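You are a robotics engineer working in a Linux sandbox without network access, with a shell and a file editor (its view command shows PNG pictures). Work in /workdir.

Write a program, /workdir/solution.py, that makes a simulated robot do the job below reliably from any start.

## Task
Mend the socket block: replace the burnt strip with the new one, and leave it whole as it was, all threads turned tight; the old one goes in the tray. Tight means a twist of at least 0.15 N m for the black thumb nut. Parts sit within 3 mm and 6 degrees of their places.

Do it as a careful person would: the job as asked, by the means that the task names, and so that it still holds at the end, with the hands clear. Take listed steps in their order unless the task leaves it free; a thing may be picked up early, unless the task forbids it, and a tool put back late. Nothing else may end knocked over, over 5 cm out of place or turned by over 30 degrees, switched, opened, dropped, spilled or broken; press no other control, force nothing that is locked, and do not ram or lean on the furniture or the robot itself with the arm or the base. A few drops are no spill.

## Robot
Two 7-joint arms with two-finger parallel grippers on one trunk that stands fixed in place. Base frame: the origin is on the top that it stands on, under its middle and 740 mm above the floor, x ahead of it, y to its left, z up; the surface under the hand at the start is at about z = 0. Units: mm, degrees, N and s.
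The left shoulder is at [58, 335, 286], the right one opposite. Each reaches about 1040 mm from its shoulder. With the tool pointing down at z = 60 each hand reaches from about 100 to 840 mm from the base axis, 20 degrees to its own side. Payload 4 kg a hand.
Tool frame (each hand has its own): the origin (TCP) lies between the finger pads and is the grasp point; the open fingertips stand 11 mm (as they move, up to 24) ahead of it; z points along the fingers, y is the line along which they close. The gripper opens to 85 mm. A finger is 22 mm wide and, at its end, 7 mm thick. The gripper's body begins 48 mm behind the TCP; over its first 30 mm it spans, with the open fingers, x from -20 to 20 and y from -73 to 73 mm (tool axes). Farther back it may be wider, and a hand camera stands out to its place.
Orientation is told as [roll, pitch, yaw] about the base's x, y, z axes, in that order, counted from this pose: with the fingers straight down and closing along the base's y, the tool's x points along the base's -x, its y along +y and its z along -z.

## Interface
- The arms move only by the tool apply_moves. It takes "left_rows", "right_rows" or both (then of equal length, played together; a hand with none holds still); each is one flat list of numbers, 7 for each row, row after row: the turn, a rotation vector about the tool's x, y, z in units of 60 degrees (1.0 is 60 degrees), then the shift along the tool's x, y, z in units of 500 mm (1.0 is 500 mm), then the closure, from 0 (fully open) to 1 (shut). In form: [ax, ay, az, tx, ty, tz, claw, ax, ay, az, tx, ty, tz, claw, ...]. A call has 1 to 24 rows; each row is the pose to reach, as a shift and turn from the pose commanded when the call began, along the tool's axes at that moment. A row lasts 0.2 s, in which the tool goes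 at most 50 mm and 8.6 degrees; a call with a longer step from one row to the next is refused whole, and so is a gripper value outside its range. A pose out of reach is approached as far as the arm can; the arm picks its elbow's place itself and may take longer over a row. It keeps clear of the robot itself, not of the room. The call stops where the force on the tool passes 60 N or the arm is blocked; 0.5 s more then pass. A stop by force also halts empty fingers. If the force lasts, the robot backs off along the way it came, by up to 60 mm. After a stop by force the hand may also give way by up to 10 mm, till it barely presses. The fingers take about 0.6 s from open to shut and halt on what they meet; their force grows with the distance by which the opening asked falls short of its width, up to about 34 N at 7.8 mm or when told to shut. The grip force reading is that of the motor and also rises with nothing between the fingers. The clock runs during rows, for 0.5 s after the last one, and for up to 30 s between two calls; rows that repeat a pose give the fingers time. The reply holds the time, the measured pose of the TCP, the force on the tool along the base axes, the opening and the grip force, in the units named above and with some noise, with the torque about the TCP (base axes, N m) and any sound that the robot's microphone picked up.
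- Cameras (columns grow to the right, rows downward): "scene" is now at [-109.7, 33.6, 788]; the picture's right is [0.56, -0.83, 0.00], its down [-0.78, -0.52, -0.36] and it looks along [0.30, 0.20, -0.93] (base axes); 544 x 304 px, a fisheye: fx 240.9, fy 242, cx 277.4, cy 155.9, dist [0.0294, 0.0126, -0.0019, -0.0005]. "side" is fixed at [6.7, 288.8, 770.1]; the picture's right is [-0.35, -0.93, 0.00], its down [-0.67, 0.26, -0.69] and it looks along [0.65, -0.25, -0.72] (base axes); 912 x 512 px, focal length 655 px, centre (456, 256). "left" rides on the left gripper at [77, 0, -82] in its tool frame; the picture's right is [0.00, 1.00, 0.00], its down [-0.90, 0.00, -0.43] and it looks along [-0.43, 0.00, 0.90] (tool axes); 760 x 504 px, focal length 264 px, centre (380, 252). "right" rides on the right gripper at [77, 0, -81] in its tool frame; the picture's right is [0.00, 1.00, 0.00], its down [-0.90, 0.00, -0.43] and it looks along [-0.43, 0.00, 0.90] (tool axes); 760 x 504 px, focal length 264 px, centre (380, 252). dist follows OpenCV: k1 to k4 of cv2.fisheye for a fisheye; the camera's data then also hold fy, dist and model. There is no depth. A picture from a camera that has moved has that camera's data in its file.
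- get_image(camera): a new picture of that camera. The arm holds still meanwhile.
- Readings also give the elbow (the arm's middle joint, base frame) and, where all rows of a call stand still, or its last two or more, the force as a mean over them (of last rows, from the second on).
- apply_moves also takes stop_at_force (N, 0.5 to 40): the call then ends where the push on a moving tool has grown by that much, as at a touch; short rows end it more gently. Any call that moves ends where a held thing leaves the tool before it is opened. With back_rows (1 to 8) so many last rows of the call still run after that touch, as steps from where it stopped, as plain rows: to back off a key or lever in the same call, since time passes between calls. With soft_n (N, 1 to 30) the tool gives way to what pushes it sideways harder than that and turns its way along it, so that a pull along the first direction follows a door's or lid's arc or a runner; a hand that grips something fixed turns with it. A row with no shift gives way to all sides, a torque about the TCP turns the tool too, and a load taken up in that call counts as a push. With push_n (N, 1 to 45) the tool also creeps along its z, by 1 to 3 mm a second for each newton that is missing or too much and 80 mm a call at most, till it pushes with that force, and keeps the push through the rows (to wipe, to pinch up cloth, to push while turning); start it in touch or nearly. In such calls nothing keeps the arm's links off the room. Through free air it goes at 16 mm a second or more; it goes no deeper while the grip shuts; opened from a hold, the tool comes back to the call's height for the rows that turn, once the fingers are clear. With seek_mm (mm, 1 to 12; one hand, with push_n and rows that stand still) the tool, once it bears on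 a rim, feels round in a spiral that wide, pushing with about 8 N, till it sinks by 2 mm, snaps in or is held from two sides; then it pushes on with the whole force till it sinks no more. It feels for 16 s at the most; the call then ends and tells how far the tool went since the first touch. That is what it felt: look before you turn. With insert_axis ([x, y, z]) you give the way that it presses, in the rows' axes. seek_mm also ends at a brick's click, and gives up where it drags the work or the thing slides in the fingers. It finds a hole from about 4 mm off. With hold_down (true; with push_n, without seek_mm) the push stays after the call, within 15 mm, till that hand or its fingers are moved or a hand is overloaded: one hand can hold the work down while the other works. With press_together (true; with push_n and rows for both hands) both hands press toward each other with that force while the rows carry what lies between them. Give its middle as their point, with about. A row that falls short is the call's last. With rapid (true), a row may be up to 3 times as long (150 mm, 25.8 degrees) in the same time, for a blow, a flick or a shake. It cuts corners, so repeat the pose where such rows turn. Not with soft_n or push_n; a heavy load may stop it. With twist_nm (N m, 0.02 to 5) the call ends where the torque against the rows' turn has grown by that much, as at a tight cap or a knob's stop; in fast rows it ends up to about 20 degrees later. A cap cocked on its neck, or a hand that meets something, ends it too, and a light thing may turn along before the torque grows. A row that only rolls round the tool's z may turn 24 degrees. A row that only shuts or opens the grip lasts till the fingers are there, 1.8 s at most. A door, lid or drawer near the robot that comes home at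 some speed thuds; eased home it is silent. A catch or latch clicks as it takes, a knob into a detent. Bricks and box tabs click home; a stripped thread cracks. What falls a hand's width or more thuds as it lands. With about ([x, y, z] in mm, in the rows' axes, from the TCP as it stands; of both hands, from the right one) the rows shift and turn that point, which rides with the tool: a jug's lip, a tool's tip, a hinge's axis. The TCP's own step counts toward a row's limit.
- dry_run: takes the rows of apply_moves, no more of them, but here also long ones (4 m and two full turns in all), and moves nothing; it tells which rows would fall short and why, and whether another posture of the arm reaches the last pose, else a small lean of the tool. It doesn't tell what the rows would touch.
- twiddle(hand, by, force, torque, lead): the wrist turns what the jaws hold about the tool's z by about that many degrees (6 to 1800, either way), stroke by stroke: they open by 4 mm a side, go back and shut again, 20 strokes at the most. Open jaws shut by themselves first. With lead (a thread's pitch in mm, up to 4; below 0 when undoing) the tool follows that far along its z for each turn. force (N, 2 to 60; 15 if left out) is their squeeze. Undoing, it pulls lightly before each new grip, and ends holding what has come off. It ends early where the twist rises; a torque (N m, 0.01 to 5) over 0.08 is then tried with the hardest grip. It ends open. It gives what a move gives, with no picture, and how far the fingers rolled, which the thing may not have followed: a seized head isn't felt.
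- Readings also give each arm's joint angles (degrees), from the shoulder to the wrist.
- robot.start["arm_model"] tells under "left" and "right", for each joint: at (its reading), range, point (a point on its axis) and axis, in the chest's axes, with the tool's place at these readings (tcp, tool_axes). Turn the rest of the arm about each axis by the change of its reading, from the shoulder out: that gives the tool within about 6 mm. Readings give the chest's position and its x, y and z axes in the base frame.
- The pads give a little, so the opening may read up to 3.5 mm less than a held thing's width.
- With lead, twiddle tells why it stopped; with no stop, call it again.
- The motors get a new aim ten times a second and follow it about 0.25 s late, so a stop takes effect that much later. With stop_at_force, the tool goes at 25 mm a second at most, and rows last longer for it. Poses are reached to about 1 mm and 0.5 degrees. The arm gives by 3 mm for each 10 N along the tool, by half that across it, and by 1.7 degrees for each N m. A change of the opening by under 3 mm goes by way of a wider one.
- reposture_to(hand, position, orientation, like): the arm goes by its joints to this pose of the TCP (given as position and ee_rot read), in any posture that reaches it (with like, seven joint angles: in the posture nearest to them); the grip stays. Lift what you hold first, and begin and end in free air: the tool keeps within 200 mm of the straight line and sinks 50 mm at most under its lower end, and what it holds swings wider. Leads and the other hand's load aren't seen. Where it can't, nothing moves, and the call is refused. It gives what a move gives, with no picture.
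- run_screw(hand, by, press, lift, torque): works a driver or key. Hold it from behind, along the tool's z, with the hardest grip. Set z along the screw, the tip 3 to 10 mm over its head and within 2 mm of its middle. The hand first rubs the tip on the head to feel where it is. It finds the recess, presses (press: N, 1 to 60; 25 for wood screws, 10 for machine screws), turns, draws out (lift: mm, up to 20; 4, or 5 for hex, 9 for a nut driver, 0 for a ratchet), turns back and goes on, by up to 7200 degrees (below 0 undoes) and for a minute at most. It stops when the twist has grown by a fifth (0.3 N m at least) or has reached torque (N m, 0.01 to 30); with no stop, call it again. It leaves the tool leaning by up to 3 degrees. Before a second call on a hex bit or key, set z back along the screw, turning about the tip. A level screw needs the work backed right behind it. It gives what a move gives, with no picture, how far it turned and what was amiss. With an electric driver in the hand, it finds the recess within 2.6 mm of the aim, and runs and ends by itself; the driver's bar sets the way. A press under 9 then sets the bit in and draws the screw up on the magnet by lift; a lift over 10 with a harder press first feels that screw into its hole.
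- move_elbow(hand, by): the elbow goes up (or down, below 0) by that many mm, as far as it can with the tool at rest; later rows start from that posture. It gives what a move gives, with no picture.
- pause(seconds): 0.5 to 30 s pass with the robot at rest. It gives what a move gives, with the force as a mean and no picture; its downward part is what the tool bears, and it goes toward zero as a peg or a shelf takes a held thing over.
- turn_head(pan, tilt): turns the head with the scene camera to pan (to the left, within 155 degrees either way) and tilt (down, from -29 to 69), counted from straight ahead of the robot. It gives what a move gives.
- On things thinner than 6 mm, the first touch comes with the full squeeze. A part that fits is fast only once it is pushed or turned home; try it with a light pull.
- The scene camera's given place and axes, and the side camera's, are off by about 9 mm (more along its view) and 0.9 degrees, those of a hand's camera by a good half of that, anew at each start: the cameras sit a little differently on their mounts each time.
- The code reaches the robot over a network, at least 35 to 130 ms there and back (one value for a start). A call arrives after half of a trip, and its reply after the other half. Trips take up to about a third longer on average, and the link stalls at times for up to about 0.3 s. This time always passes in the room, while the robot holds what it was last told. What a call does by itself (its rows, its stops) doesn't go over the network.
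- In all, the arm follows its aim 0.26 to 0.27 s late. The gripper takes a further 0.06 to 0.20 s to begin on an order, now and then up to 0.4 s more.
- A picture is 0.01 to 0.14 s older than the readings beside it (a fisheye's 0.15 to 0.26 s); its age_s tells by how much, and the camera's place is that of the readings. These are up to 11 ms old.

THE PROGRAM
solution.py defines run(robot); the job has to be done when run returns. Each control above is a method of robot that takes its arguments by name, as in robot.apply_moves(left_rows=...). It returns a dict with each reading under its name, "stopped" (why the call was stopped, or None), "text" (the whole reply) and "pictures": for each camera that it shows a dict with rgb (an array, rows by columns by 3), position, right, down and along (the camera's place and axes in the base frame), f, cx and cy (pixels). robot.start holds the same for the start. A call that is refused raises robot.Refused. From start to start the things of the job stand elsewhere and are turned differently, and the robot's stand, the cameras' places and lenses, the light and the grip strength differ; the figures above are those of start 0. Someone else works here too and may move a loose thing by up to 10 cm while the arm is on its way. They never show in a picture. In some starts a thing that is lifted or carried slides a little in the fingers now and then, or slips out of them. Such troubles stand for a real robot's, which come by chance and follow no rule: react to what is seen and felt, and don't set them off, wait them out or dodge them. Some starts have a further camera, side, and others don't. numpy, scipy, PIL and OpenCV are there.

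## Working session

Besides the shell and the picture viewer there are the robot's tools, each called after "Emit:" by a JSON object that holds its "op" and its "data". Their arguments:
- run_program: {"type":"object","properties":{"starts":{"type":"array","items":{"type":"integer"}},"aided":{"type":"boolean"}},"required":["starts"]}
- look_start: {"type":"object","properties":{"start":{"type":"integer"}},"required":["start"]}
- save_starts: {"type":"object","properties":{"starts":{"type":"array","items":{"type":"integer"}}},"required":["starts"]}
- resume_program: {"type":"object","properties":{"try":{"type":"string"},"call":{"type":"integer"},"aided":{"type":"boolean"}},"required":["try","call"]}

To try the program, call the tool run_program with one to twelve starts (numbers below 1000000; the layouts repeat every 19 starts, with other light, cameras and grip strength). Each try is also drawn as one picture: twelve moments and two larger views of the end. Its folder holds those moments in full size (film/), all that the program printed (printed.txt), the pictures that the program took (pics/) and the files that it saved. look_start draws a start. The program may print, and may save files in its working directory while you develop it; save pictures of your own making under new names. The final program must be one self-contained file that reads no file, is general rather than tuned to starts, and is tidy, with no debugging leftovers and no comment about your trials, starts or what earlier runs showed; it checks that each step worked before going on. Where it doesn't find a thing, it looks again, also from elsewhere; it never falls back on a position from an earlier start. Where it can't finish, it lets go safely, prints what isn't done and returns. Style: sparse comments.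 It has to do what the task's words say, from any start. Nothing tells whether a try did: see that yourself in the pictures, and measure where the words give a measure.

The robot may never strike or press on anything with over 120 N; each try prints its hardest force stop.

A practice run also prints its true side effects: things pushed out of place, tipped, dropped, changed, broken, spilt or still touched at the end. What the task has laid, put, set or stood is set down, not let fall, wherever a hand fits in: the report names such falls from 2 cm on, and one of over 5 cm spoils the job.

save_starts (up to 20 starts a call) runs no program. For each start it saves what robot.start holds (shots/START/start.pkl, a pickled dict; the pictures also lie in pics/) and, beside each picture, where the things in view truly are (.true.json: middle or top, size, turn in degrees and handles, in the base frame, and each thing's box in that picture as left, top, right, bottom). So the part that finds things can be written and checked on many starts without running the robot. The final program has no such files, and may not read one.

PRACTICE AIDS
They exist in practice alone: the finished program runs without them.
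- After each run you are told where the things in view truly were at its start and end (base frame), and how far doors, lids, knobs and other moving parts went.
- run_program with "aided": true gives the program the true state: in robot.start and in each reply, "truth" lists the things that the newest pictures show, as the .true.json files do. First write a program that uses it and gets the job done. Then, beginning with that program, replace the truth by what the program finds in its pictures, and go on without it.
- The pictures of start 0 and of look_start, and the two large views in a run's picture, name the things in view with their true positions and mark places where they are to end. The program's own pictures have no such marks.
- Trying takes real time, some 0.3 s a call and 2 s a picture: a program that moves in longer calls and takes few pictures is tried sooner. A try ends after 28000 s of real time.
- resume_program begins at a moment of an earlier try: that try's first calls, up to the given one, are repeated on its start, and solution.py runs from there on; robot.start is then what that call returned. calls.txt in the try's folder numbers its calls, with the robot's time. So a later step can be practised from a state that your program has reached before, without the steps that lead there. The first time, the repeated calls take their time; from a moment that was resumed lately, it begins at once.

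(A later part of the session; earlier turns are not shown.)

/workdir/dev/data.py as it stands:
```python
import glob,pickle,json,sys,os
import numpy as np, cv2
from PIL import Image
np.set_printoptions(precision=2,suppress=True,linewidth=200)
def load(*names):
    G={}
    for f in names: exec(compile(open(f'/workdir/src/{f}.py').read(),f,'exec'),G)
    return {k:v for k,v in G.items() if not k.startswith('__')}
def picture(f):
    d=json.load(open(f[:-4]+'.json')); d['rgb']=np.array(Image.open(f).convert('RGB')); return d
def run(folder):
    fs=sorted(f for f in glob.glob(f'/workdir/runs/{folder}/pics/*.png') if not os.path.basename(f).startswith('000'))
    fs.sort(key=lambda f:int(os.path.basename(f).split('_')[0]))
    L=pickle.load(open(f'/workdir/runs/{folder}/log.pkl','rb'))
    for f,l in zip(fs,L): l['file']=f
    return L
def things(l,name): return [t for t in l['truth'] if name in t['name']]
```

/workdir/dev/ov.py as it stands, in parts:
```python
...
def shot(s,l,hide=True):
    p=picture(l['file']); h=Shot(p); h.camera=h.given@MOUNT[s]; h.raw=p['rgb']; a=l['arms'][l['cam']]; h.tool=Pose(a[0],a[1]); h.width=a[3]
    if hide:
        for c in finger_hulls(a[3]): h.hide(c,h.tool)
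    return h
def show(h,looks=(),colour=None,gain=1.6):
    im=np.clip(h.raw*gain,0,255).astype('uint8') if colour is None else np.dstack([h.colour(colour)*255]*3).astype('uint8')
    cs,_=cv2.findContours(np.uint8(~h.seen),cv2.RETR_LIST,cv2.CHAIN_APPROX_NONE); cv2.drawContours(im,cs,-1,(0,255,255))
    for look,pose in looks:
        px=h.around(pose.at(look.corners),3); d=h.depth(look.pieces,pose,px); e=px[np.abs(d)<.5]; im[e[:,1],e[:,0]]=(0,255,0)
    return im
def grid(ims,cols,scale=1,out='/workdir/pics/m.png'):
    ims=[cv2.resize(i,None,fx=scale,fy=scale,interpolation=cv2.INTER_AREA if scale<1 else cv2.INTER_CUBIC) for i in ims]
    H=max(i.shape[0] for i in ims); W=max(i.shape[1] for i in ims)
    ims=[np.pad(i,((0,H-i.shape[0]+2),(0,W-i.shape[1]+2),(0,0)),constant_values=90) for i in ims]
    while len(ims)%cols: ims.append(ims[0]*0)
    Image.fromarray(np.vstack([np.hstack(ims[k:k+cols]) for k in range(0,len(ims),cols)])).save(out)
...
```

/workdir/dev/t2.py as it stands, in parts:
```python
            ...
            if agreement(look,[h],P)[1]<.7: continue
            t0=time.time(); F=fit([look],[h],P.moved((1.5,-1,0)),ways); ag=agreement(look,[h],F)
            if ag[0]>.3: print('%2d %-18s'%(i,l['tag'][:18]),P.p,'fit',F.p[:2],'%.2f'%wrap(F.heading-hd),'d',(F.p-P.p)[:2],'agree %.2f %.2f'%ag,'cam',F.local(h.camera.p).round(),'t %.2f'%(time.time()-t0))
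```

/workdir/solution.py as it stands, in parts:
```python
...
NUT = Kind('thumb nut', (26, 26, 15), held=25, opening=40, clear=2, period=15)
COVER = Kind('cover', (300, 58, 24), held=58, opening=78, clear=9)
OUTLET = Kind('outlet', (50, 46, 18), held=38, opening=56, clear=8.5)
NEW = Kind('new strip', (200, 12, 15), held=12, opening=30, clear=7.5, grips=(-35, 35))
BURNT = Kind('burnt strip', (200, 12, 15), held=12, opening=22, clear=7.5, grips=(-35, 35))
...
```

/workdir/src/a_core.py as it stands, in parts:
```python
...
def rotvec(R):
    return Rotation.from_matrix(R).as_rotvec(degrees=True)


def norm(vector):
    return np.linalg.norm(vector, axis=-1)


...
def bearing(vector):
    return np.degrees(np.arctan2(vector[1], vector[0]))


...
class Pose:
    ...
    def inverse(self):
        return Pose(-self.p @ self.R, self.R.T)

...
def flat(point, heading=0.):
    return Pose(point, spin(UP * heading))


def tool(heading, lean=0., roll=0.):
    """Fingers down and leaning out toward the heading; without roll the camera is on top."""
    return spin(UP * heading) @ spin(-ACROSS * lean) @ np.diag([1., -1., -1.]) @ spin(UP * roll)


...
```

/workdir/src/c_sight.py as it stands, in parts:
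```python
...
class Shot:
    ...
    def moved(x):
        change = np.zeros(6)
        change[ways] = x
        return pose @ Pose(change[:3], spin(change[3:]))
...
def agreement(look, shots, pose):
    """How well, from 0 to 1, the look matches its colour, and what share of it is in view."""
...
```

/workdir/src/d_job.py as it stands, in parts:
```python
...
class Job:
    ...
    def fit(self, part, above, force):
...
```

```bash
cd /workdir/dev && sed -i 's/            t0=time.time(); F=fit/            if want=="base": [h.hide(box(50,18,54,10)+AHEAD*u,P,0) for u in (150,-150)]\n            t0=time.time(); F=fit/' t2.py && python3 t2.py base; python3 t2.py 'burnt strip'; python3 t2.py 'white outlet' | grep -E "start|\[(72[456]|46[234])\. +(70|49[0-9]|200)"; python3 t2.py 'thumb nut' | awk 'NR%3==1';  python3 t2.py 'block cover' | awk 'NR%2==1'; python3 t2.py tray | awk 'NR%2==1'
```

```text
013_start19
19 base               [654.  70.   0.] fit [653.2   70.45] -0.09 d [-0.8   0.45] agree 0.99 1.00 cam [ 25.  -1. 253.] t 0.11
20 locate outlet      [654.  70.   0.] fit [652.89  70.42] -0.17 d [-1.11  0.42] agree 0.99 1.00 cam [116.   2. 208.] t 0.11
21 locate outlet      [654.  70.   0.] fit [652.49  70.33] -0.11 d [-1.51  0.33] agree 0.99 0.85 cam [ 45.   3. 211.] t 0.05
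33 base               [656.  70.   0.] fit [654.27  71.04] -0.23 d [-1.73  1.04] agree 0.90 1.00 cam [ 26.  -1. 259.] t 0.14
34 locate burnt strip [656.  70.   0.] fit [654.41  70.96] -0.21 d [-1.59  0.96] agree 0.90 1.00 cam [ 24.  13. 273.] t 0.04
37 base               [657.  69.   0.] fit [654.59  70.59] 0.01 d [-2.41  1.59] agree 0.94 1.00 cam [ 24.  -2. 254.] t 0.14
38 locate new strip   [657.  69.   0.] fit [654.45  71.26] -0.16 d [-2.55  2.26] agree 0.92 0.80 cam [  68. -109.  263.] t 0.04
41 locate new strip   [657.  69.   0.] fit [654.55  70.38] -0.01 d [-2.45  1.38] agree 0.83 1.00 cam [ 26.  12. 272.] t 0.04
45 locate outlet      [657.  69.   0.] fit [654.44  70.64] -0.04 d [-2.56  1.64] agree 0.91 1.00 cam [115.  -1. 210.] t 0.15
46 locate outlet      [657.  69.   0.] fit [658.51  68.27] -0.49 d [ 1.51 -0.73] agree 0.77 0.70 cam [ 38. 131. 178.] t 0.10
49 locate outlet      [657.  70.   0.] fit [654.08  70.51] 0.01 d [-2.92  0.51] agree 0.94 0.85 cam [ 43.   0. 209.] t 0.07
013_start30
16 base               [413.1 440.9   0. ] fit [413.57 440.24] -0.04 d [ 0.46 -0.65] agree 0.99 1.00 cam [ 27.   0. 250.] t 0.04
17 locate outlet      [413.1 440.9   0. ] fit [412.82 440.63] 0.04 d [-0.29 -0.27] agree 0.99 1.00 cam [114.  -1. 203.] t 0.06
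18 locate outlet      [413.1 440.9   0. ] fit [413.37 440.88] 0.03 d [ 0.27 -0.02] agree 0.99 0.80 cam [ 43.  -0. 204.] t 0.07
30 base               [414.1 442.9   0. ] fit [414.07 442.23] -0.11 d [-0.03 -0.67] agree 0.90 1.00 cam [ 24.   0. 248.] t 0.07
31 locate burnt strip [414.1 442.9   0. ] fit [414.44 442.3 ] -0.12 d [ 0.34 -0.6 ] agree 0.90 1.00 cam [ 24.  14. 264.] t 0.08
34 base               [414.1 441.9   0. ] fit [413.78 442.51] -0.22 d [-0.32  0.61] agree 0.94 1.00 cam [ 26.  -2. 250.] t 0.10
35 locate new strip   [414.1 441.9   0. ] fit [414.17 442.78] 0.21 d [0.07 0.88] agree 0.92 0.80 cam [ 126. -120.  257.] t 0.05
38 locate new strip   [415.1 440.9   0. ] fit [414.11 441.57] -0.00 d [-0.99  0.67] agree 0.82 1.00 cam [ 25.  16. 264.] t 0.17
42 locate outlet      [414.1 439.9   0. ] fit [413.98 440.49] 0.02 d [-0.12  0.59] agree 0.92 1.00 cam [112.   0. 204.] t 0.05
43 locate outlet      [414.1 439.9   0. ] fit [414.77 439.68] -0.77 d [ 0.67 -0.22] agree 0.76 0.70 cam [ 41. 133. 170.] t 0.20
46 locate outlet      [414.1 440.9   0. ] fit [413.29 440.48] -0.03 d [-0.81 -0.42] agree 0.94 0.85 cam [ 43.  -0. 203.] t 0.12
51 base               [414.1 440.9   0. ] fit [413.82 441.04] -0.07 d [-0.28  0.14] agree 0.97 1.00 cam [ 26.   0. 248.] t 0.11
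013_start19
33 base               [656.  84.  18.] fit [654.24  84.16] -0.10 d [-1.76  0.16] agree 0.93 1.00 cam [ 26. -15. 241.] t 0.17
34 locate burnt strip [656.  84.  18.] fit [654.32  83.98] -0.12 d [-1.68 -0.02] agree 0.90 1.00 cam [ 24.  -0. 255.] t 0.09
013_start30
30 base               [404. 453.  18.] fit [403.86 452.58] 0.02 d [-0.14 -0.42] agree 0.89 1.00 cam [ 24. -14. 230.] t 0.07
31 locate burnt strip [404. 453.  18.] fit [404.16 452.49] -0.24 d [ 0.16 -0.51] agree 0.89 1.00 cam [ 24.  -1. 246.] t 0.08
46 locate outlet      [311. 144.  14.] fit [308.88 140.57] 0.19 d [-2.12 -3.43] agree 0.94 0.72 cam [329. 137. 189.] t 0.07
56 locate thumb nut   [311. 144.  14.] fit [309.93 142.23] 0.12 d [-1.07 -1.77] agree 0.95 1.00 cam [197.  57. 164.] t 0.09
013_start19
 0 survey             [725.  70.  34.] fit [723.78  69.65] -0.05 d [-1.22 -0.35] agree 0.90 1.00 cam [-179.   39.  329.] t 0.05
 1 survey             [725.  70.  34.] fit [724.03  69.82] -0.43 d [-0.97 -0.18] agree 0.93 1.00 cam [-37.  26. 305.] t 0.07
 2 survey             [725.  70.  34.] fit [723.8   70.05] -0.21 d [-1.2   0.05] agree 0.96 1.00 cam [-39.  -3. 190.] t 0.18
 3 survey             [725.  70.  34.] fit [723.78  69.93] -0.35 d [-1.22 -0.07] agree 0.97 1.00 cam [-57. -52. 159.] t 0.05
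 4 survey             [725.  70.  34.] fit [723.75  69.87] -0.13 d [-1.25 -0.13] agree 0.97 1.00 cam [-17.  -0. 160.] t 0.08
 5 survey             [725.  70.  34.] fit [723.69  69.98] 0.06 d [-1.31 -0.02] agree 0.97 1.00 cam [-57.  51. 159.] t 0.19
 9 locate new strip   [725.  70.  34.] fit [723.79  70.15] -0.16 d [-1.21  0.15] agree 0.96 1.00 cam [  -6. -109.  229.] t 0.07
10 locate thumb nut   [725.  70.  34.] fit [723.68  70.19] -0.07 d [-1.32  0.19] agree 0.96 1.00 cam [ 57.   1. 189.] t 0.07
16 locate cover       [724.  70.  34.] fit [722.89  70.35] 0.16 d [-1.11  0.35] agree 0.96 1.00 cam [-44.  -0. 246.] t 0.07
19 base               [724.  70.  34.] fit [723.31  69.94] 0.01 d [-0.69 -0.06] agree 0.97 1.00 cam [-45.  -1. 219.] t 0.12
20 locate outlet      [724.  70.  34.] fit [723.03  69.89] -0.07 d [-0.97 -0.11] agree 0.97 1.00 cam [ 46.   2. 174.] t 0.05
21 locate outlet      [724.  70.  34.] fit [723.09  69.88] 0.08 d [-0.91 -0.12] agree 0.97 1.00 cam [-26.   3. 177.] t 0.05
45 locate outlet      [726.  70.  34.] fit [724.55  70.37] -0.54 d [-1.45  0.37] agree 0.97 1.00 cam [ 45.  -0. 176.] t 0.16
46 locate outlet      [726.  70.  34.] fit [724.89  70.1 ] -0.39 d [-1.11  0.1 ] agree 0.96 1.00 cam [-28. 129. 144.] t 0.05
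49 locate outlet      [726.  70.  34.] fit [724.75  70.23] -0.47 d [-1.25  0.23] agree 0.97 1.00 cam [-28.   1. 175.] t 0.23
58 base               [726.  70.  34.] fit [724.98  69.91] -0.29 d [-1.02 -0.09] agree 0.96 1.00 cam [-44.  -0. 221.] t 0.06
59 locate cover       [726.  70.  34.] fit [724.64  70.11] -0.36 d [-1.36  0.11] agree 0.96 1.00 cam [-48. 217. 227.] t 0.21
013_start30
 0 survey             [463. 491.  34.] fit [462.84 491.09] 0.10 d [-0.16  0.09] agree 0.93 1.00 cam [-179.   39.  322.] t 0.17
 1 survey             [463. 491.  34.] fit [463.16 491.1 ] 0.32 d [0.16 0.1 ] agree 0.93 1.00 cam [-35.  28. 299.] t 0.15
 2 survey             [463. 491.  34.] fit [463.02 490.9 ] 0.06 d [ 0.02 -0.1 ] agree 0.94 1.00 cam [-39.   1. 181.] t 0.16
 3 survey             [463. 491.  34.] fit [463.04 491.13] 0.08 d [0.04 0.13] agree 0.94 1.00 cam [-58. -50. 152.] t 0.07
 4 survey             [463. 491.  34.] fit [462.97 491.09] -0.18 d [-0.03  0.09] agree 0.94 1.00 cam [-18.  -1. 153.] t 0.05
 5 survey             [463. 491.  34.] fit [463.2  491.06] 0.25 d [0.2  0.06] agree 0.94 1.00 cam [-57.  50. 152.] t 0.12
 6 locate new strip   [463. 491.  34.] fit [463.04 490.51] 0.22 d [ 0.04 -0.49] agree 0.94 1.00 cam [  58. -116.  222.] t 0.11
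 7 locate thumb nut   [463. 491.  34.] fit [463.12 491.13] -0.02 d [0.12 0.13] agree 0.93 1.00 cam [104.  -1. 174.] t 0.13
13 locate cover       [463. 490.  34.] fit [462.89 489.99] 0.12 d [-0.11 -0.01] agree 0.94 1.00 cam [-43.  -1. 239.] t 0.15
16 base               [463. 490.  34.] fit [463.16 489.66] 0.02 d [ 0.16 -0.34] agree 0.94 1.00 cam [-43.   1. 216.] t 0.13
17 locate outlet      [463. 490.  34.] fit [462.42 490.2 ] 0.07 d [-0.58  0.2 ] agree 0.94 1.00 cam [ 44.  -1. 169.] t 0.16
18 locate outlet      [463. 490.  34.] fit [462.92 490.49] 0.10 d [-0.08  0.49] agree 0.94 1.00 cam [-28.  -0. 170.] t 0.08
42 locate outlet      [463. 490.  34.] fit [463.45 489.9 ] 0.03 d [ 0.45 -0.1 ] agree 0.94 1.00 cam [ 42.   0. 170.] t 0.13
43 locate outlet      [463. 490.  34.] fit [463.09 490.16] -0.21 d [0.09 0.16] agree 0.93 0.80 cam [-28. 130. 136.] t 0.21
46 locate outlet      [464. 491.  34.] fit [462.74 489.95] 0.11 d [-1.26 -1.05] agree 0.94 1.00 cam [-27.  -0. 169.] t 0.22
51 base               [463. 491.  34.] fit [463.37 490.47] 0.02 d [ 0.37 -0.53] agree 0.94 1.00 cam [-44.   1. 214.] t 0.15
52 locate cover       [463. 491.  34.] fit [463.7 489.7] 0.22 d [ 0.7 -1.3] agree 0.93 1.00 cam [119. 220. 221.] t 0.08
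55 locate cover       [463. 491.  34.] fit [462.71 490.63] 0.19 d [-0.29 -0.37] agree 0.93 1.00 cam [-45.  -1. 238.] t 0.14
63 locate thumb nut   [464. 491.  34.] fit [463.86 489.74] 0.28 d [-0.14 -1.26] agree 0.93 1.00 cam [103. 121. 135.] t 0.19
66 base               [463. 490.  34.] fit [463.06 490.11] -0.26 d [0.06 0.11] agree 0.94 1.00 cam [-45.  -2. 215.] t 0.11
013_start19
 1 survey             [786.  70.  42.] fit [785.84  69.49] 0.00 d [-0.16 -0.51] agree 0.93 1.00 cam [-99.  27. 297.] t 0.07
 3 survey             [524.  70.  42.] fit [520.95  70.88] 0.00 d [-3.05  0.88] agree 0.97 1.00 cam [146. -52. 151.] t 0.10
 5 survey             [524.  70.  42.] fit [521.29  69.68] 0.00 d [-2.71 -0.32] agree 0.95 1.00 cam [145.  52. 151.] t 0.04
13 locate thumb nut   [524.  69.  42.] fit [521.83  69.22] 0.00 d [-2.17  0.22] agree 0.96 1.00 cam [ 45.  -1. 175.] t 0.07
20 locate outlet      [786. 189.   0.] fit [785.17 189.12] 53.00 d [-0.83  0.12] agree 0.99 1.00 cam [-103.  -57.  208.] t 0.08
33 base               [786. 189.   0.] fit [785.39 189.11] 53.00 d [-0.61  0.11] agree 0.99 1.00 cam [-159.   12.  259.] t 0.07
38 locate new strip   [786. 189.   0.] fit [785.46 189.61] 53.00 d [-0.54  0.61] agree 0.98 1.00 cam [-220.  -86.  263.] t 0.08
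42 locate outlet      [526. 199.   0.] fit [524.26 199.65] -82.00 d [-1.74  0.65] agree 0.97 1.00 cam [ 35. 243. 178.] t 0.08
50 locate outlet      [526. 199.   0.] fit [523.76 199.41] -82.00 d [-2.24  0.41] agree 0.99 1.00 cam [ 12. 101. 179.] t 0.06
58 base               [786. 189.   0.] fit [785.7  188.89] 53.00 d [-0.3  -0.11] agree 0.98 1.00 cam [-158.   12.  255.] t 0.03
62 locate cover       [786. 189.   0.] fit [785.73 188.92] 53.00 d [-0.27 -0.08] agree 0.98 1.00 cam [-161.   12.  279.] t 0.03
69 base               [788.  69.  42.] fit [787.08  68.8 ] 19.00 d [-0.92 -0.2 ] agree 0.95 1.00 cam [-101.   34.  215.] t 0.04
 0 survey             [321. 349.  42.] fit [320.89 348.36] 0.00 d [-0.11 -0.64] agree 0.97 1.00 cam [ 22.  40. 314.] t 0.06
 2 survey             [506. 534.  42.] fit [506.87 534.54] 0.00 d [0.87 0.54] agree 0.96 1.00 cam [-101.    1.  173.] t 0.03
 3 survey             [321. 349.  42.] fit [319.05 347.56] 0.00 d [-1.95 -1.44] agree 0.97 1.00 cam [146. -50. 144.] t 0.03
 5 survey             [321. 349.  42.] fit [320.33 347.45] 0.00 d [-0.67 -1.55] agree 0.96 1.00 cam [145.  50. 144.] t 0.03
 7 locate thumb nut   [321. 349.  42.] fit [318.1  346.26] 0.00 d [-2.9  -2.74] agree 0.95 1.00 cam [309.  -1. 166.] t 0.03
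13 locate cover       [378. 293.  10.] fit [378.31 291.91] 85.00 d [ 0.31 -1.09] agree 0.99 1.00 cam [  93. -149.  263.] t 0.02
17 locate outlet      [421. 619.   0.] fit [420.47 618.49] -68.00 d [-0.53 -0.51] agree 0.99 1.00 cam [106. -61. 203.] t 0.02
19 locate outlet      [378. 293.  10.] fit [377.95 291.28] 85.00 d [-0.05 -1.72] agree 0.99 1.00 cam [ 89. -96. 194.] t 0.02
30 base               [378. 293.  10.] fit [378.36 291.99] 85.00 d [ 0.36 -1.01] agree 0.99 1.00 cam [  94. -147.  238.] t 0.05
34 base               [421. 619.   0.] fit [420.97 618.93] -68.00 d [-0.03 -0.07] agree 0.99 1.00 cam [  74. -142.  250.] t 0.07
35 locate new strip   [378. 293.  10.] fit [379.48 291.95] 85.00 d [ 1.48 -1.05] agree 0.98 1.00 cam [ -14. -260.  247.] t 0.07
39 locate outlet      [421. 619.   0.] fit [421.08 617.78] -68.00 d [ 0.08 -1.22] agree 0.99 1.00 cam [-18. -13. 171.] t 0.07
46 locate outlet      [378. 293.  10.] fit [377.26 290.9 ] 85.00 d [-0.74 -2.1 ] agree 0.99 0.92 cam [  95. -167.  193.] t 0.07
51 base               [378. 293.  10.] fit [378.59 292.05] 85.00 d [ 0.59 -0.95] agree 0.98 1.00 cam [  94. -149.  238.] t 0.06
55 locate cover       [378. 293.  10.] fit [377.7  292.32] 85.00 d [-0.3  -0.68] agree 0.99 1.00 cam [  92. -148.  262.] t 0.05
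63 locate thumb nut   [421. 619.   0.] fit [420.49 617.85] -68.00 d [-0.51 -1.15] agree 0.99 1.00 cam [ 15.  39. 169.] t 0.07
013_start19
 1 survey             [655.  70.  18.] fit [653.5   69.69] 0.00 d [-1.5  -0.31] agree 0.92 0.90 cam [ 34.  26. 321.] t 0.30
 3 survey             [655.  70.  18.] fit [653.87  70.78] -0.15 d [-1.13  0.78] agree 0.89 1.00 cam [ 13. -52. 175.] t 0.33
 5 survey             [655.  70.  18.] fit [653.71  69.75] -0.06 d [-1.29 -0.25] agree 0.90 1.00 cam [ 13.  52. 175.] t 0.12
10 locate thumb nut   [655.  70.  18.] fit [653.84  70.05] 0.01 d [-1.16  0.05] agree 0.90 0.70 cam [127.   1. 205.] t 0.15
19 base               [654. 289.   0.] fit [653.61 289.59] -0.10 d [-0.39  0.59] agree 0.98 0.85 cam [  25. -220.  253.] t 0.28
33 base               [654. 289.   0.] fit [653.45 290.12] -0.10 d [-0.55  1.12] agree 0.97 0.80 cam [  27. -221.  259.] t 0.26
37 base               [654. 289.   0.] fit [653.63 290.14] -0.02 d [-0.37  1.14] agree 0.97 0.85 cam [  25. -221.  254.] t 0.13
42 locate outlet      [654. 289.   0.] fit [653.07 289.75] -0.17 d [-0.93  0.75] agree 0.98 0.82 cam [117. -91. 178.] t 0.11
49 locate outlet      [654. 289.   0.] fit [653.22 289.73] -0.18 d [-0.78  0.73] agree 0.98 0.75 cam [  45. -219.  209.] t 0.20
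59 locate cover       [654. 289.   0.] fit [652.85 288.65] -0.02 d [-1.15 -0.35] agree 0.98 1.00 cam [ 26.  -1. 261.] t 0.25
69 base               [657.  69.  18.] fit [655.96  69.15] -0.46 d [-1.04  0.15] agree 0.90 1.00 cam [ 25.  -0. 239.] t 0.28
 0 survey             [414. 442.  18.] fit [413.92 441.31] 0.12 d [-0.08 -0.69] agree 0.92 0.95 cam [-109.   40.  338.] t 0.26
 2 survey             [414. 442.  18.] fit [413.57 441.33] 0.01 d [-0.43 -0.67] agree 0.90 1.00 cam [ 31.   1. 197.] t 0.34
 4 survey             [414. 442.  18.] fit [413.78 441.73] 0.04 d [-0.22 -0.27] agree 0.91 0.80 cam [ 51.  -1. 169.] t 0.15
 6 locate new strip   [414. 442.  18.] fit [412.97 441.48] -0.05 d [-1.03 -0.52] agree 0.91 0.80 cam [ 129. -117.  238.] t 0.24
13 locate cover       [413. 441.  18.] fit [413.33 440.88] -0.01 d [ 0.33 -0.12] agree 0.96 1.00 cam [ 26.  -1. 255.] t 0.08
55 locate cover       [414. 440.  18.] fit [413.11 440.52] -0.28 d [-0.89  0.52] agree 0.96 1.00 cam [ 26.  -1. 254.] t 0.11
013_start19
013_start30
29 tray               [311. 144.  10.] fit [311.33 144.12] -0.05 d [0.33 0.12] agree 1.00 1.00 cam [ 25.  -0. 231.] t 0.11
56 locate thumb nut   [311. 144.  10.] fit [307.25 140.38] 0.17 d [-3.75 -3.62] agree 0.97 1.00 cam [200.  56. 168.] t 0.12
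```

```bash
cd /workdir && grep -v -E "undo|closed thumb|spot|located" runs/013_start30/printed.txt | cut -c1-190 | tail -75; sed -n 10,14p runs/013_start30/calls.txt | cut -c1-700; grep -n "mean" dev/*.py | head
```

```text
361 closed outlet [363.8 391.7  65.8] 38.3 held [-0.4 -0.  31.8]
363 pulled [-1.6  2.3 -1.2] pop [-0.8 -3.4 12.2]
365 lifted [364.3 390.4  78.6] [-0.2  0.2 -0. ] 38.3
370 set down True [0.8 0.  0.4] [ 0.4 -0.2 -0.7]
390 base [414.1 442.9   0. ] 45.0
397 closed burnt strip [379.6 427.7  50.3] 12.0 held [35.1 -0.  32.3]
399 lifted [378.9 428.   76.5] [ 0.2  0.2 -0.4] 12.0
407 set down True [-0.2  0.1  0. ] [ 0.1  0.5 -0.5]
414 base [414.1 441.9   0. ] 45.0
422 closed new strip [527.6 438.2  41.4] 11.9 held [35.2  0.  31.5]
424 lifted [528.2 438.7  77.3] [-0.1  0.2 -0.1] 11.9
434 seat (0, 0) [ 0.2  0.2 -0. ] [-0.5  0.3  1.3] 
446 closed outlet [372.8 585.2  31.3] 37.9 held [ 0.   0.  31.3]
448 lifted [372.9 585.5  77. ] [-0.2  0.2 -0.1] 37.9
456 seat (0, 0) [ 0.3 -0.5 -0.5] [-0.6  1.5  1.8] snap
470 closed outlet [323.1 534.6  31.9] 38.1 held [ 0.   0.  31.9]
473 lifted [323.1 534.9  77.1] [-0.1  0.1  0.1] 38.1
481 seat (0, 0) [-0.2 -0.7 -0.5] [0.1 0.6 0.6] snap
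495 closed outlet [239.9 563.8  31.6] 38.1 held [ 0.2  0.  31.6]
497 lifted [239.7 563.9  77.3] [ 0.  -0.1  0.3] 38.1
506 seat (0, 0) [ 0.2 -0.1 -0.6] [ 0.6 -0.4  0.6] snap
512 base [414.1 440.9   0. ] 45.0
523 closed cover [373.6 712.2  29. ] 58.2 held [-0.6  0.  29. ]
526 lifted [373.1 711.9  91. ] [-0.1  0.1 -0.7] 58.2
536 seat (0, 0) [ 0.2  0.  -0.1] [-0.2 -0.1 -1. ] 
551 lifted [378.7 292.4  85.8] [-0.1  0.1  0.1] 25.9
556 seat (0, 0) [-0.   0.3  5.3] [-0.7  0.1  0.6] 
559 seat (0, 1.3) [-1.1  1.3  4.8] [-0.2 -0.4 -0.3] 
563 seat (0, -1.3) [ 0.9 -0.1  6. ] [ 0.5 -0.7  1.2] 
568 seat (1.5, 0) [0.4 0.9 5.8] [-0.2  0.5  0.6] 
574 seat (-1.5, 0) [-0.9 -0.8  5.6] [ 1.2 -0.4  0.4] 
the thumb nut does not go into its place; trying again
574 recover [320.9 347.5  80.6] 25.9 [ 1.2 -0.4  0.4]
574 recover [240.3 -50.9 474.1] 19.7 [-0.1 -0.2  0. ]
588 lifted [320.9 347.6  86.5] [-0.2 -0.2  0.3] 25.9
594 seat (0, 0) [-0.6 -0.1  0.1] [0.9 0.5 0.8] 
597 do 6.0 False 213.10000000000002 [321.4 348.3  74. ] [-1.6  0.4 -0.5] [ 0. -0. -0.] None
609 do 5.59 False 212.8 [322.1 348.6  73.4] [-2.5  1.  -0.3] [0.1 0.  0. ] None
621 do 4.76 False 212.89982546698621 [322.5 349.   72.5] [-1.6  0.7 -0.1] [ 0.1 -0.  -0. ] None
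632 do 3.92 False 213.0 [322.3 348.9  71.8] [-0.8  1.4  0.3] [0.2 0.  0. ] None
644 do 3.09 False 212.79965093450403 [322.6 349.2  70.8] [-0.4  1.4  0.1] [ 0.1 -0.1 -0. ] None
656 do 2.26 False 212.90034906709093 [322.2 348.7  69.7] [-1.5  0.7  0. ] [ 0.2  0.  -0.1] None
678 do 1.42 False 213.10000000000002 [322.  348.7  70. ] [-1.   0.3 -0.1] [ 0.1 -0.1  0. ] None
697 do 0.59 True -75.79999999999998 [321.4 349.5  68.1] [ 0.2  0.5 -0.1] [-0.1  0.1 -0. ] stopped in row 23 (left hand): the torque grew by the amount asked; the commanded pose is now the me
699    creep -78.39982546698619 [-0.5  0.4  0.3] [0.  0.1 0.1] 24.0 None
700    creep -81.49895280298057 [-1.5  0.7  0.1] [-0.1  0.1  0.1] 24.0 None
702    creep -84.39860371674973 [-0.3  0.8 -0.1] [ 0.1 -0.  -0. ] 24.0 None
703    creep -87.39842919649612 [-1.5  0.4 -0.2] [0.  0.1 0.1] 24.0 None
704    creep 269.6010472049944 [-1.   0.3  0.2] [ 0.  -0.1  0.1] 24.0 None
705    creep 266.80104720499435 [-1.8  1.  -0.2] [ 0.2 -0.2  0. ] 24.0 None
706    creep 263.80104719701944 [-0.8  1.9  0. ] [ 0.  -0.   0.2] 24.0 None
708    creep 260.90261798457226 [-2.5  1.2 -0.1] [ 0.  -0.2  0.3] 24.0 None
725 lifted [421.3 619.5  86.3] [-0.1  0.1 -0. ] 24.8
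733 seat (0, 0) [ 0.4  0.5 -0.3] [-0.1 -0.2 -0.6] 
736 do 6.0 False 233.6 [506.6 534.1  73.5] [-0.2  0.5 -3. ] [-0.1 -0.1 -0. ] None
748 do 5.57 False 233.5 [506.7 533.3  72.8] [-1.4 -0.3  0.9] [ 0.1 -0.   0. ] None
762 do 4.73 False 233.50034906709092 [506.1 533.4  72.8] [1.  1.7 0.6] [0.1 0.  0. ] None
775 do 3.9 False 233.29895279500562 [506.7 533.4  71.6] [-1.5  0.2 -0.4] [-0.  -0.1 -0. ] None
787 do 3.07 False 233.50069813311853 [506.6 533.5  70.4] [-0.4 -0.5  0.9] [ 0.1 -0.  -0. ] None
800 do 2.23 False 233.39999999999998 [506.6 533.6  70. ] [-0.6 -0.7 -0.6] [ 0. -0. -0.] None
822 do 1.4 False 233.50034906709092 [506.6 533.6  69.2] [ 1.4  1.7 -0.7] [0.1 0.  0. ] None
842 do 0.57 True -37.30157080350391 [506.4 533.4  68.1] [-0.7  0.4 -1.1] [ 0.1 -0.1 -0.1] stopped in row 19 (left hand): the torque grew by the amount asked; the commanded pose is now the me
843    creep -39.70157080350387 [-0.3 -0.7  0.2] [-0.   0.   0.1] 25.8 None
844    creep -42.901570803503915 [0.2 0.1 0.7] [-0.   0.1  0.1] 25.8 None
846    creep -45.80157080350392 [-0.   0.3  0.5] [-0.1  0.1  0.1] 25.8 None
847    creep -48.70104720499435 [0.4 0.1 0.4] [-0.1  0.   0.2] 25.8 None
848    creep -51.40104720499437 [ 0.4 -0.4  0.7] [-0.1  0.   0.1] 25.8 None
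849    creep -54.40069813311854 [-0.2  0.   0.2] [-0.1  0.1  0.2] 25.8 None
850    creep -57.50034906709095 [ 0.  -0.2  0.8] [ 0.1 -0.1  0.3] 25.8 None
852    creep -60.30000000000001 [ 0.6 -0.4  0.8] [ 0.1 -0.2  0.3] 25.8 None
853    creep -63.40052359691478 [ 0.2 -0.5  0.8] [-0.1  0.3  0.2] 25.8 None
854    creep -66.40052359691481 [ 0.  -0.1  0.4] [-0.1  0.2  0.3] 25.9 None
855    creep -69.4 [0.3 0.5 0.5] [ 0.1 -0.1  0.3] 25.9 None
856    creep -72.40034906709093 [ 0.4 -0.1  0.6] [-0.2  0.1  0.2] 25.9 None
871 base [414.1 440.9   0. ] 45.0
10 19.0 s apply_moves
11 19.1 s get_image
12 22.0 s apply_moves
13 22.0 s get_image
14 23.4 s apply_moves
dev/cal0.py:12:    grey=g.mean(2)
dev/cal0.py:37:        o=least_squares(res,x0); print(s,mode,'rms %.3f'%np.sqrt((o.fun[:-15]**2).mean()),o.x)
dev/cal0.py:38:        cov=np.linalg.inv(o.jac.T@o.jac)*(o.fun[:-15]**2).mean(); print('      sd',np.sqrt(np.diag(cov)).clip(0,9))
dev/col.py:6:def ch(c): c=np.log(c+4); return np.c_[c[:,0]-c[:,1],c[:,2]-c[:,1],c.mean(1)]
dev/lib1.py:28:        s.force=np.array(r.get(k+'_mean force', r[k+'_wrist_force'])); s.torque=np.array(r[k+'_wrist_torque'])
dev/lib1.py:61:        print(tag,'| t',l['t'],'pos',s.p,'dR',rotvec(s.R@s.aim[1].T),'F',s.force,'M' if k+'_mean force' in l else '',l[k+'_wrist_torque'],'w',s.width,l[k+'_finger_force'],'j',np.round(s.q).astype(int),(l['stopped'] or '')[:110], *[f'{a}={b}' for a,b in l.items() if 'sound' in a or 'heard' in a or 'note' in a])
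```

```bash
cd /workdir && cat > dev/t3.py <<'E'
from ov import *
import time,re
names={'new strip':(NEW,'new strip'),'cover':(COVER,'block cover'),'outlet':(OUTLET,'white outlet'),'thumb nut':(NUT,'thumb nut'),'burnt strip':(BURNT,'burnt strip')}
ims=[]
for s,hd in (('013_start19',0),('013_start30',45)):
    L=run(s); print(s)
    for i,l in enumerate(L):
        if l['cam']!='left' or not l['tag'].startswith(('lifted','before')): continue
        K,n=[v for k,v in names.items() if l['tag'].endswith(k)][0]
        h=shot(s,l); t=min(things(l,n),key=lambda t:norm(h.tool.p-t['centre']))
        th=bearing(h.tool.R[:,1])+90
        P=flat([t['centre'][0],t['centre'][1],t['centre'][2]-K.size[2]/2],th); P=P.moved(h.tool.R[:,1]*(h.tool.R[:,1]@(h.tool.p-P.p)))
        ways={NUT:[0,2],OUTLET:[0,1,2]}.get(K,HELD)
        F=fit(K.looks[:1],[h],P,ways); ag=agreement(K.looks[0],[h],F); H=h.tool.inverse()@F; H0=h.tool.inverse()@P
        print('%2d %-26s'%(i,l['tag']),'truth',H0.p,t['tilt'],'fit',H.p,'pitch %.2f'%rotvec(P.R.T@F.R)[1],'agree %.2f %.2f'%ag)
        if K is NUT and 'seat' in l['tag'] or K is NUT and s[-2:]=='30' and i>55: ims+=[show(h,[(K.looks[0],F)],gain=3)[255:355,330:430],show(h,(),'black')[255:355,330:430]]
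grid(ims,8,2.3)
E
cd dev && python3 t3.py
```

```text
013_start19
 7 lifted new strip           truth [18.6  -0.   75.34] 1 fit [19.26 -0.01 73.91] pitch 1.30 agree 0.82 0.94
 8 before setting new strip   truth [18.27  0.   76.01] 1 fit [18.99 -0.   73.86] pitch 1.34 agree 0.84 0.95
11 lifted thumb nut           truth [-3.54 -0.   29.79] 0 fit [-10.83   0.01  36.34] pitch 0.00 agree 0.97 0.92
12 before setting thumb nut   truth [-3.51 -0.   29.49] 0 fit [-6.69  0.   30.39] pitch 0.00 agree 0.98 0.85
14 lifted thumb nut           truth [ 1.08  0.   26.8 ] 0 fit [-4.68  0.   33.04] pitch 0.00 agree 0.99 0.85
15 before setting thumb nut   truth [ 1.04 -0.   26.3 ] 0 fit [-3.81  0.01 29.47] pitch 0.00 agree 1.00 0.85
17 lifted cover               truth [-0.4  0.  29.3] 0 fit [-1.37  0.   29.46] pitch -0.03 agree 0.99 0.70
18 before setting cover       truth [ 0.65  0.   29.1 ] 0 fit [-1.3   0.   29.24] pitch 0.12 agree 0.99 0.71
24 lifted outlet              truth [ 0.66 -0.   32.1 ] 0 fit [ 0.23  0.07 31.34] pitch 0.00 agree 0.97 1.00
25 before setting outlet      truth [ 1.33  0.   31.29] 0 fit [ 0.31 -0.19 30.89] pitch 0.00 agree 0.97 1.00
27 lifted outlet              truth [ 2.29  0.   31.51] 0 fit [ 1.43  0.07 30.49] pitch 0.00 agree 0.97 1.00
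28 before setting outlet      truth [ 3.05  0.   30.81] 0 fit [ 1.83 -0.07 30.22] pitch 0.00 agree 0.97 1.00
30 lifted outlet              truth [ 1.31  0.   31.8 ] 0 fit [ 0.68 -0.1  30.8 ] pitch 0.00 agree 0.98 1.00
31 before setting outlet      truth [ 2.41  0.   30.79] 0 fit [ 0.89 -0.36 30.62] pitch 0.00 agree 0.98 1.00
35 lifted burnt strip         truth [35.5  0.  32.9] 2 fit [33.25  0.   35.27] pitch 2.69 agree 0.96 0.85
36 before setting burnt strip truth [34.79  0.   32.82] 1 fit [33.34  0.   34.73] pitch 1.93 agree 0.98 0.85
39 lifted new strip           truth [36.03 -0.   33.67] 0 fit [33.92 -0.02 36.6 ] pitch 1.04 agree 0.92 0.85
40 before seating new strip   truth [36.16  0.   34.04] 0 fit [34.33  0.01 32.29] pitch -1.42 agree 0.90 0.85
43 lifted outlet              truth [ 0.15  0.   31.5 ] 0 fit [-0.7  -0.12 30.84] pitch 0.00 agree 0.97 1.00
44 before seating outlet      truth [ 0.54  0.   31.7 ] 0 fit [-0.4  -0.21 30.39] pitch 0.00 agree 0.97 1.00
47 lifted outlet              truth [-0.75  0.   31.1 ] 0 fit [-1.66  0.06 30.53] pitch 0.00 agree 0.97 1.00
48 before seating outlet      truth [-0.84 -0.   31.6 ] 0 fit [-2.   -0.36 30.76] pitch 0.00 agree 0.97 1.00
51 lifted outlet              truth [ 0.34  0.   31.3 ] 0 fit [-0.25 -0.03 30.4 ] pitch 0.00 agree 0.97 1.00
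52 before seating outlet      truth [ 0.65  0.   31.2 ] 0 fit [-0.48 -0.17 30.09] pitch 0.00 agree 0.97 1.00
55 lifted outlet              truth [-0.08  0.   32.  ] 0 fit [-0.89  0.08 31.46] pitch 0.00 agree 0.97 1.00
56 before seating outlet      truth [ 0.42  0.   32.3 ] 0 fit [-0.91 -0.08 31.17] pitch 0.00 agree 0.97 1.00
60 lifted cover               truth [-0.  0. 29.] 0 fit [-1.27 -0.   29.03] pitch 0.12 agree 0.99 0.70
61 before seating cover       truth [-0.3  0.  29.2] 0 fit [-1.28  0.   29.35] pitch -0.06 agree 0.99 0.75
64 lifted thumb nut           truth [ 0.15  0.   26.7 ] 0 fit [-7.16  0.   32.79] pitch 0.00 agree 0.99 0.85
65 before seating thumb nut   truth [ 0.1  0.  26.9] 0 fit [-6.36 -0.01 31.63] pitch 0.00 agree 0.98 0.85
67 lifted thumb nut           truth [-3.25  0.   29.92] 0 fit [-8.22  0.03 33.24] pitch 0.00 agree 0.98 0.85
68 before seating thumb nut   truth [-3.46  0.   29.95] 0 fit [-9.14  0.02 35.04] pitch 0.00 agree 0.98 0.85
013_start30
 8 lifted thumb nut           truth [ 0.39  0.   26.4 ] 0 fit [-4.09 -0.01 30.41] pitch 0.00 agree 0.98 0.85
 9 before setting thumb nut   truth [ 0.49 -0.   26.4 ] 0 fit [-3.51  0.   29.13] pitch 0.00 agree 0.99 0.83
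11 lifted thumb nut           truth [-0.09  0.   24.8 ] 1 fit [-5.02 -0.02 29.1 ] pitch 0.00 agree 0.98 0.90
12 before setting thumb nut   truth [-0.19  0.   25.2 ] 0 fit [-2.4   0.01 26.1 ] pitch 0.00 agree 0.99 0.88
14 lifted cover               truth [ 0.84  0.   28.5 ] 0 fit [ 0.57 -0.   29.19] pitch -0.45 agree 0.98 0.80
15 before setting cover       truth [ 1.24  0.   28.5 ] 0 fit [ 0.53 -0.   29.22] pitch -0.61 agree 0.98 0.80
21 lifted outlet              truth [ 2.32 -0.   32.39] 0 fit [ 1.94  0.37 30.78] pitch 0.00 agree 0.94 1.00
22 before setting outlet      truth [ 2.32 -0.   31.9 ] 0 fit [ 2.27  0.01 30.58] pitch 0.00 agree 0.94 1.00
24 lifted outlet              truth [ 1.4  -0.   32.71] 0 fit [ 1.58 -0.21 31.05] pitch 0.00 agree 0.94 1.00
25 before setting outlet      truth [ 1.38 -0.   31.91] 0 fit [ 1.78  0.09 30.9 ] pitch 0.00 agree 0.94 1.00
27 lifted outlet              truth [ 1.57  0.   32.6 ] 0 fit [ 1.84 -0.37 31.23] pitch 0.00 agree 0.94 1.00
28 before setting outlet      truth [ 1.99 -0.   31.8 ] 0 fit [ 1.82  0.18 30.81] pitch 0.00 agree 0.94 1.00
32 lifted burnt strip         truth [35.43  0.   32.  ] 0 fit [34.27 -0.   33.66] pitch 2.21 agree 0.96 0.80
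33 before setting burnt strip truth [34.96 -0.   32.72] 0 fit [34.31 -0.   33.49] pitch 1.90 agree 0.98 0.80
36 lifted new strip           truth [34.47  0.   31.92] 0 fit [33.8  -0.   33.26] pitch 0.53 agree 0.91 0.80
37 before seating new strip   truth [34.62 -0.   31.88] 1 fit [34.02  0.   30.73] pitch -0.19 agree 0.91 0.80
40 lifted outlet              truth [-1.04 -0.   31.  ] 0 fit [-0.71  0.1  29.68] pitch 0.00 agree 0.94 1.00
41 before seating outlet      truth [-0.92 -0.   30.4 ] 0 fit [-0.58 -0.14 29.48] pitch 0.00 agree 0.94 1.00
44 lifted outlet              truth [-0.16  0.   31.1 ] 0 fit [-0.06  0.07 30.38] pitch 0.00 agree 0.94 1.00
45 before seating outlet      truth [-0.17 -0.   31.5 ] 1 fit [ 0.49  0.38 30.43] pitch 0.00 agree 0.94 1.00
48 lifted outlet              truth [-1.18  0.   31.3 ] 0 fit [-0.8  -0.1  30.78] pitch 0.00 agree 0.94 1.00
49 before seating outlet      truth [-0.34 -0.   31.4 ] 0 fit [-0.64 -0.05 30.58] pitch 0.00 agree 0.94 1.00
53 lifted cover               truth [-1.46  0.   29.  ] 0 fit [-1.6  -0.   29.73] pitch -0.55 agree 0.98 0.80
54 before seating cover       truth [-1.33 -0.   28.4 ] 0 fit [-1.64 -0.01 29.58] pitch -0.48 agree 0.98 0.80
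57 lifted thumb nut           truth [ 0.26  0.   26.3 ] 1 fit [-4.15 -0.01 30.46] pitch 0.00 agree 0.99 0.93
58 before seating thumb nut   truth [ 0.06  0.   26.5 ] 1 fit [-3.73 -0.01 28.64] pitch 0.00 agree 0.98 0.90
61 lifted thumb nut           truth [ 0.07  0.   26.  ] 1 fit [-3.82  0.01 28.41] pitch 0.00 agree 0.98 0.87
62 before seating thumb nut   truth [-0.15  0.   26.6 ] 1 fit [-4.01  0.01 28.48] pitch 0.00 agree 0.98 0.90
64 lifted thumb nut           truth [-0.5 -0.  25.8] 1 fit [-6.12 -0.01 29.9 ] pitch 0.00 agree 0.99 0.89
65 before seating thumb nut   truth [-0.87  0.   25.3 ] 1 fit [-5.21 -0.01 28.83] pitch 0.00 agree 0.98 0.87
```

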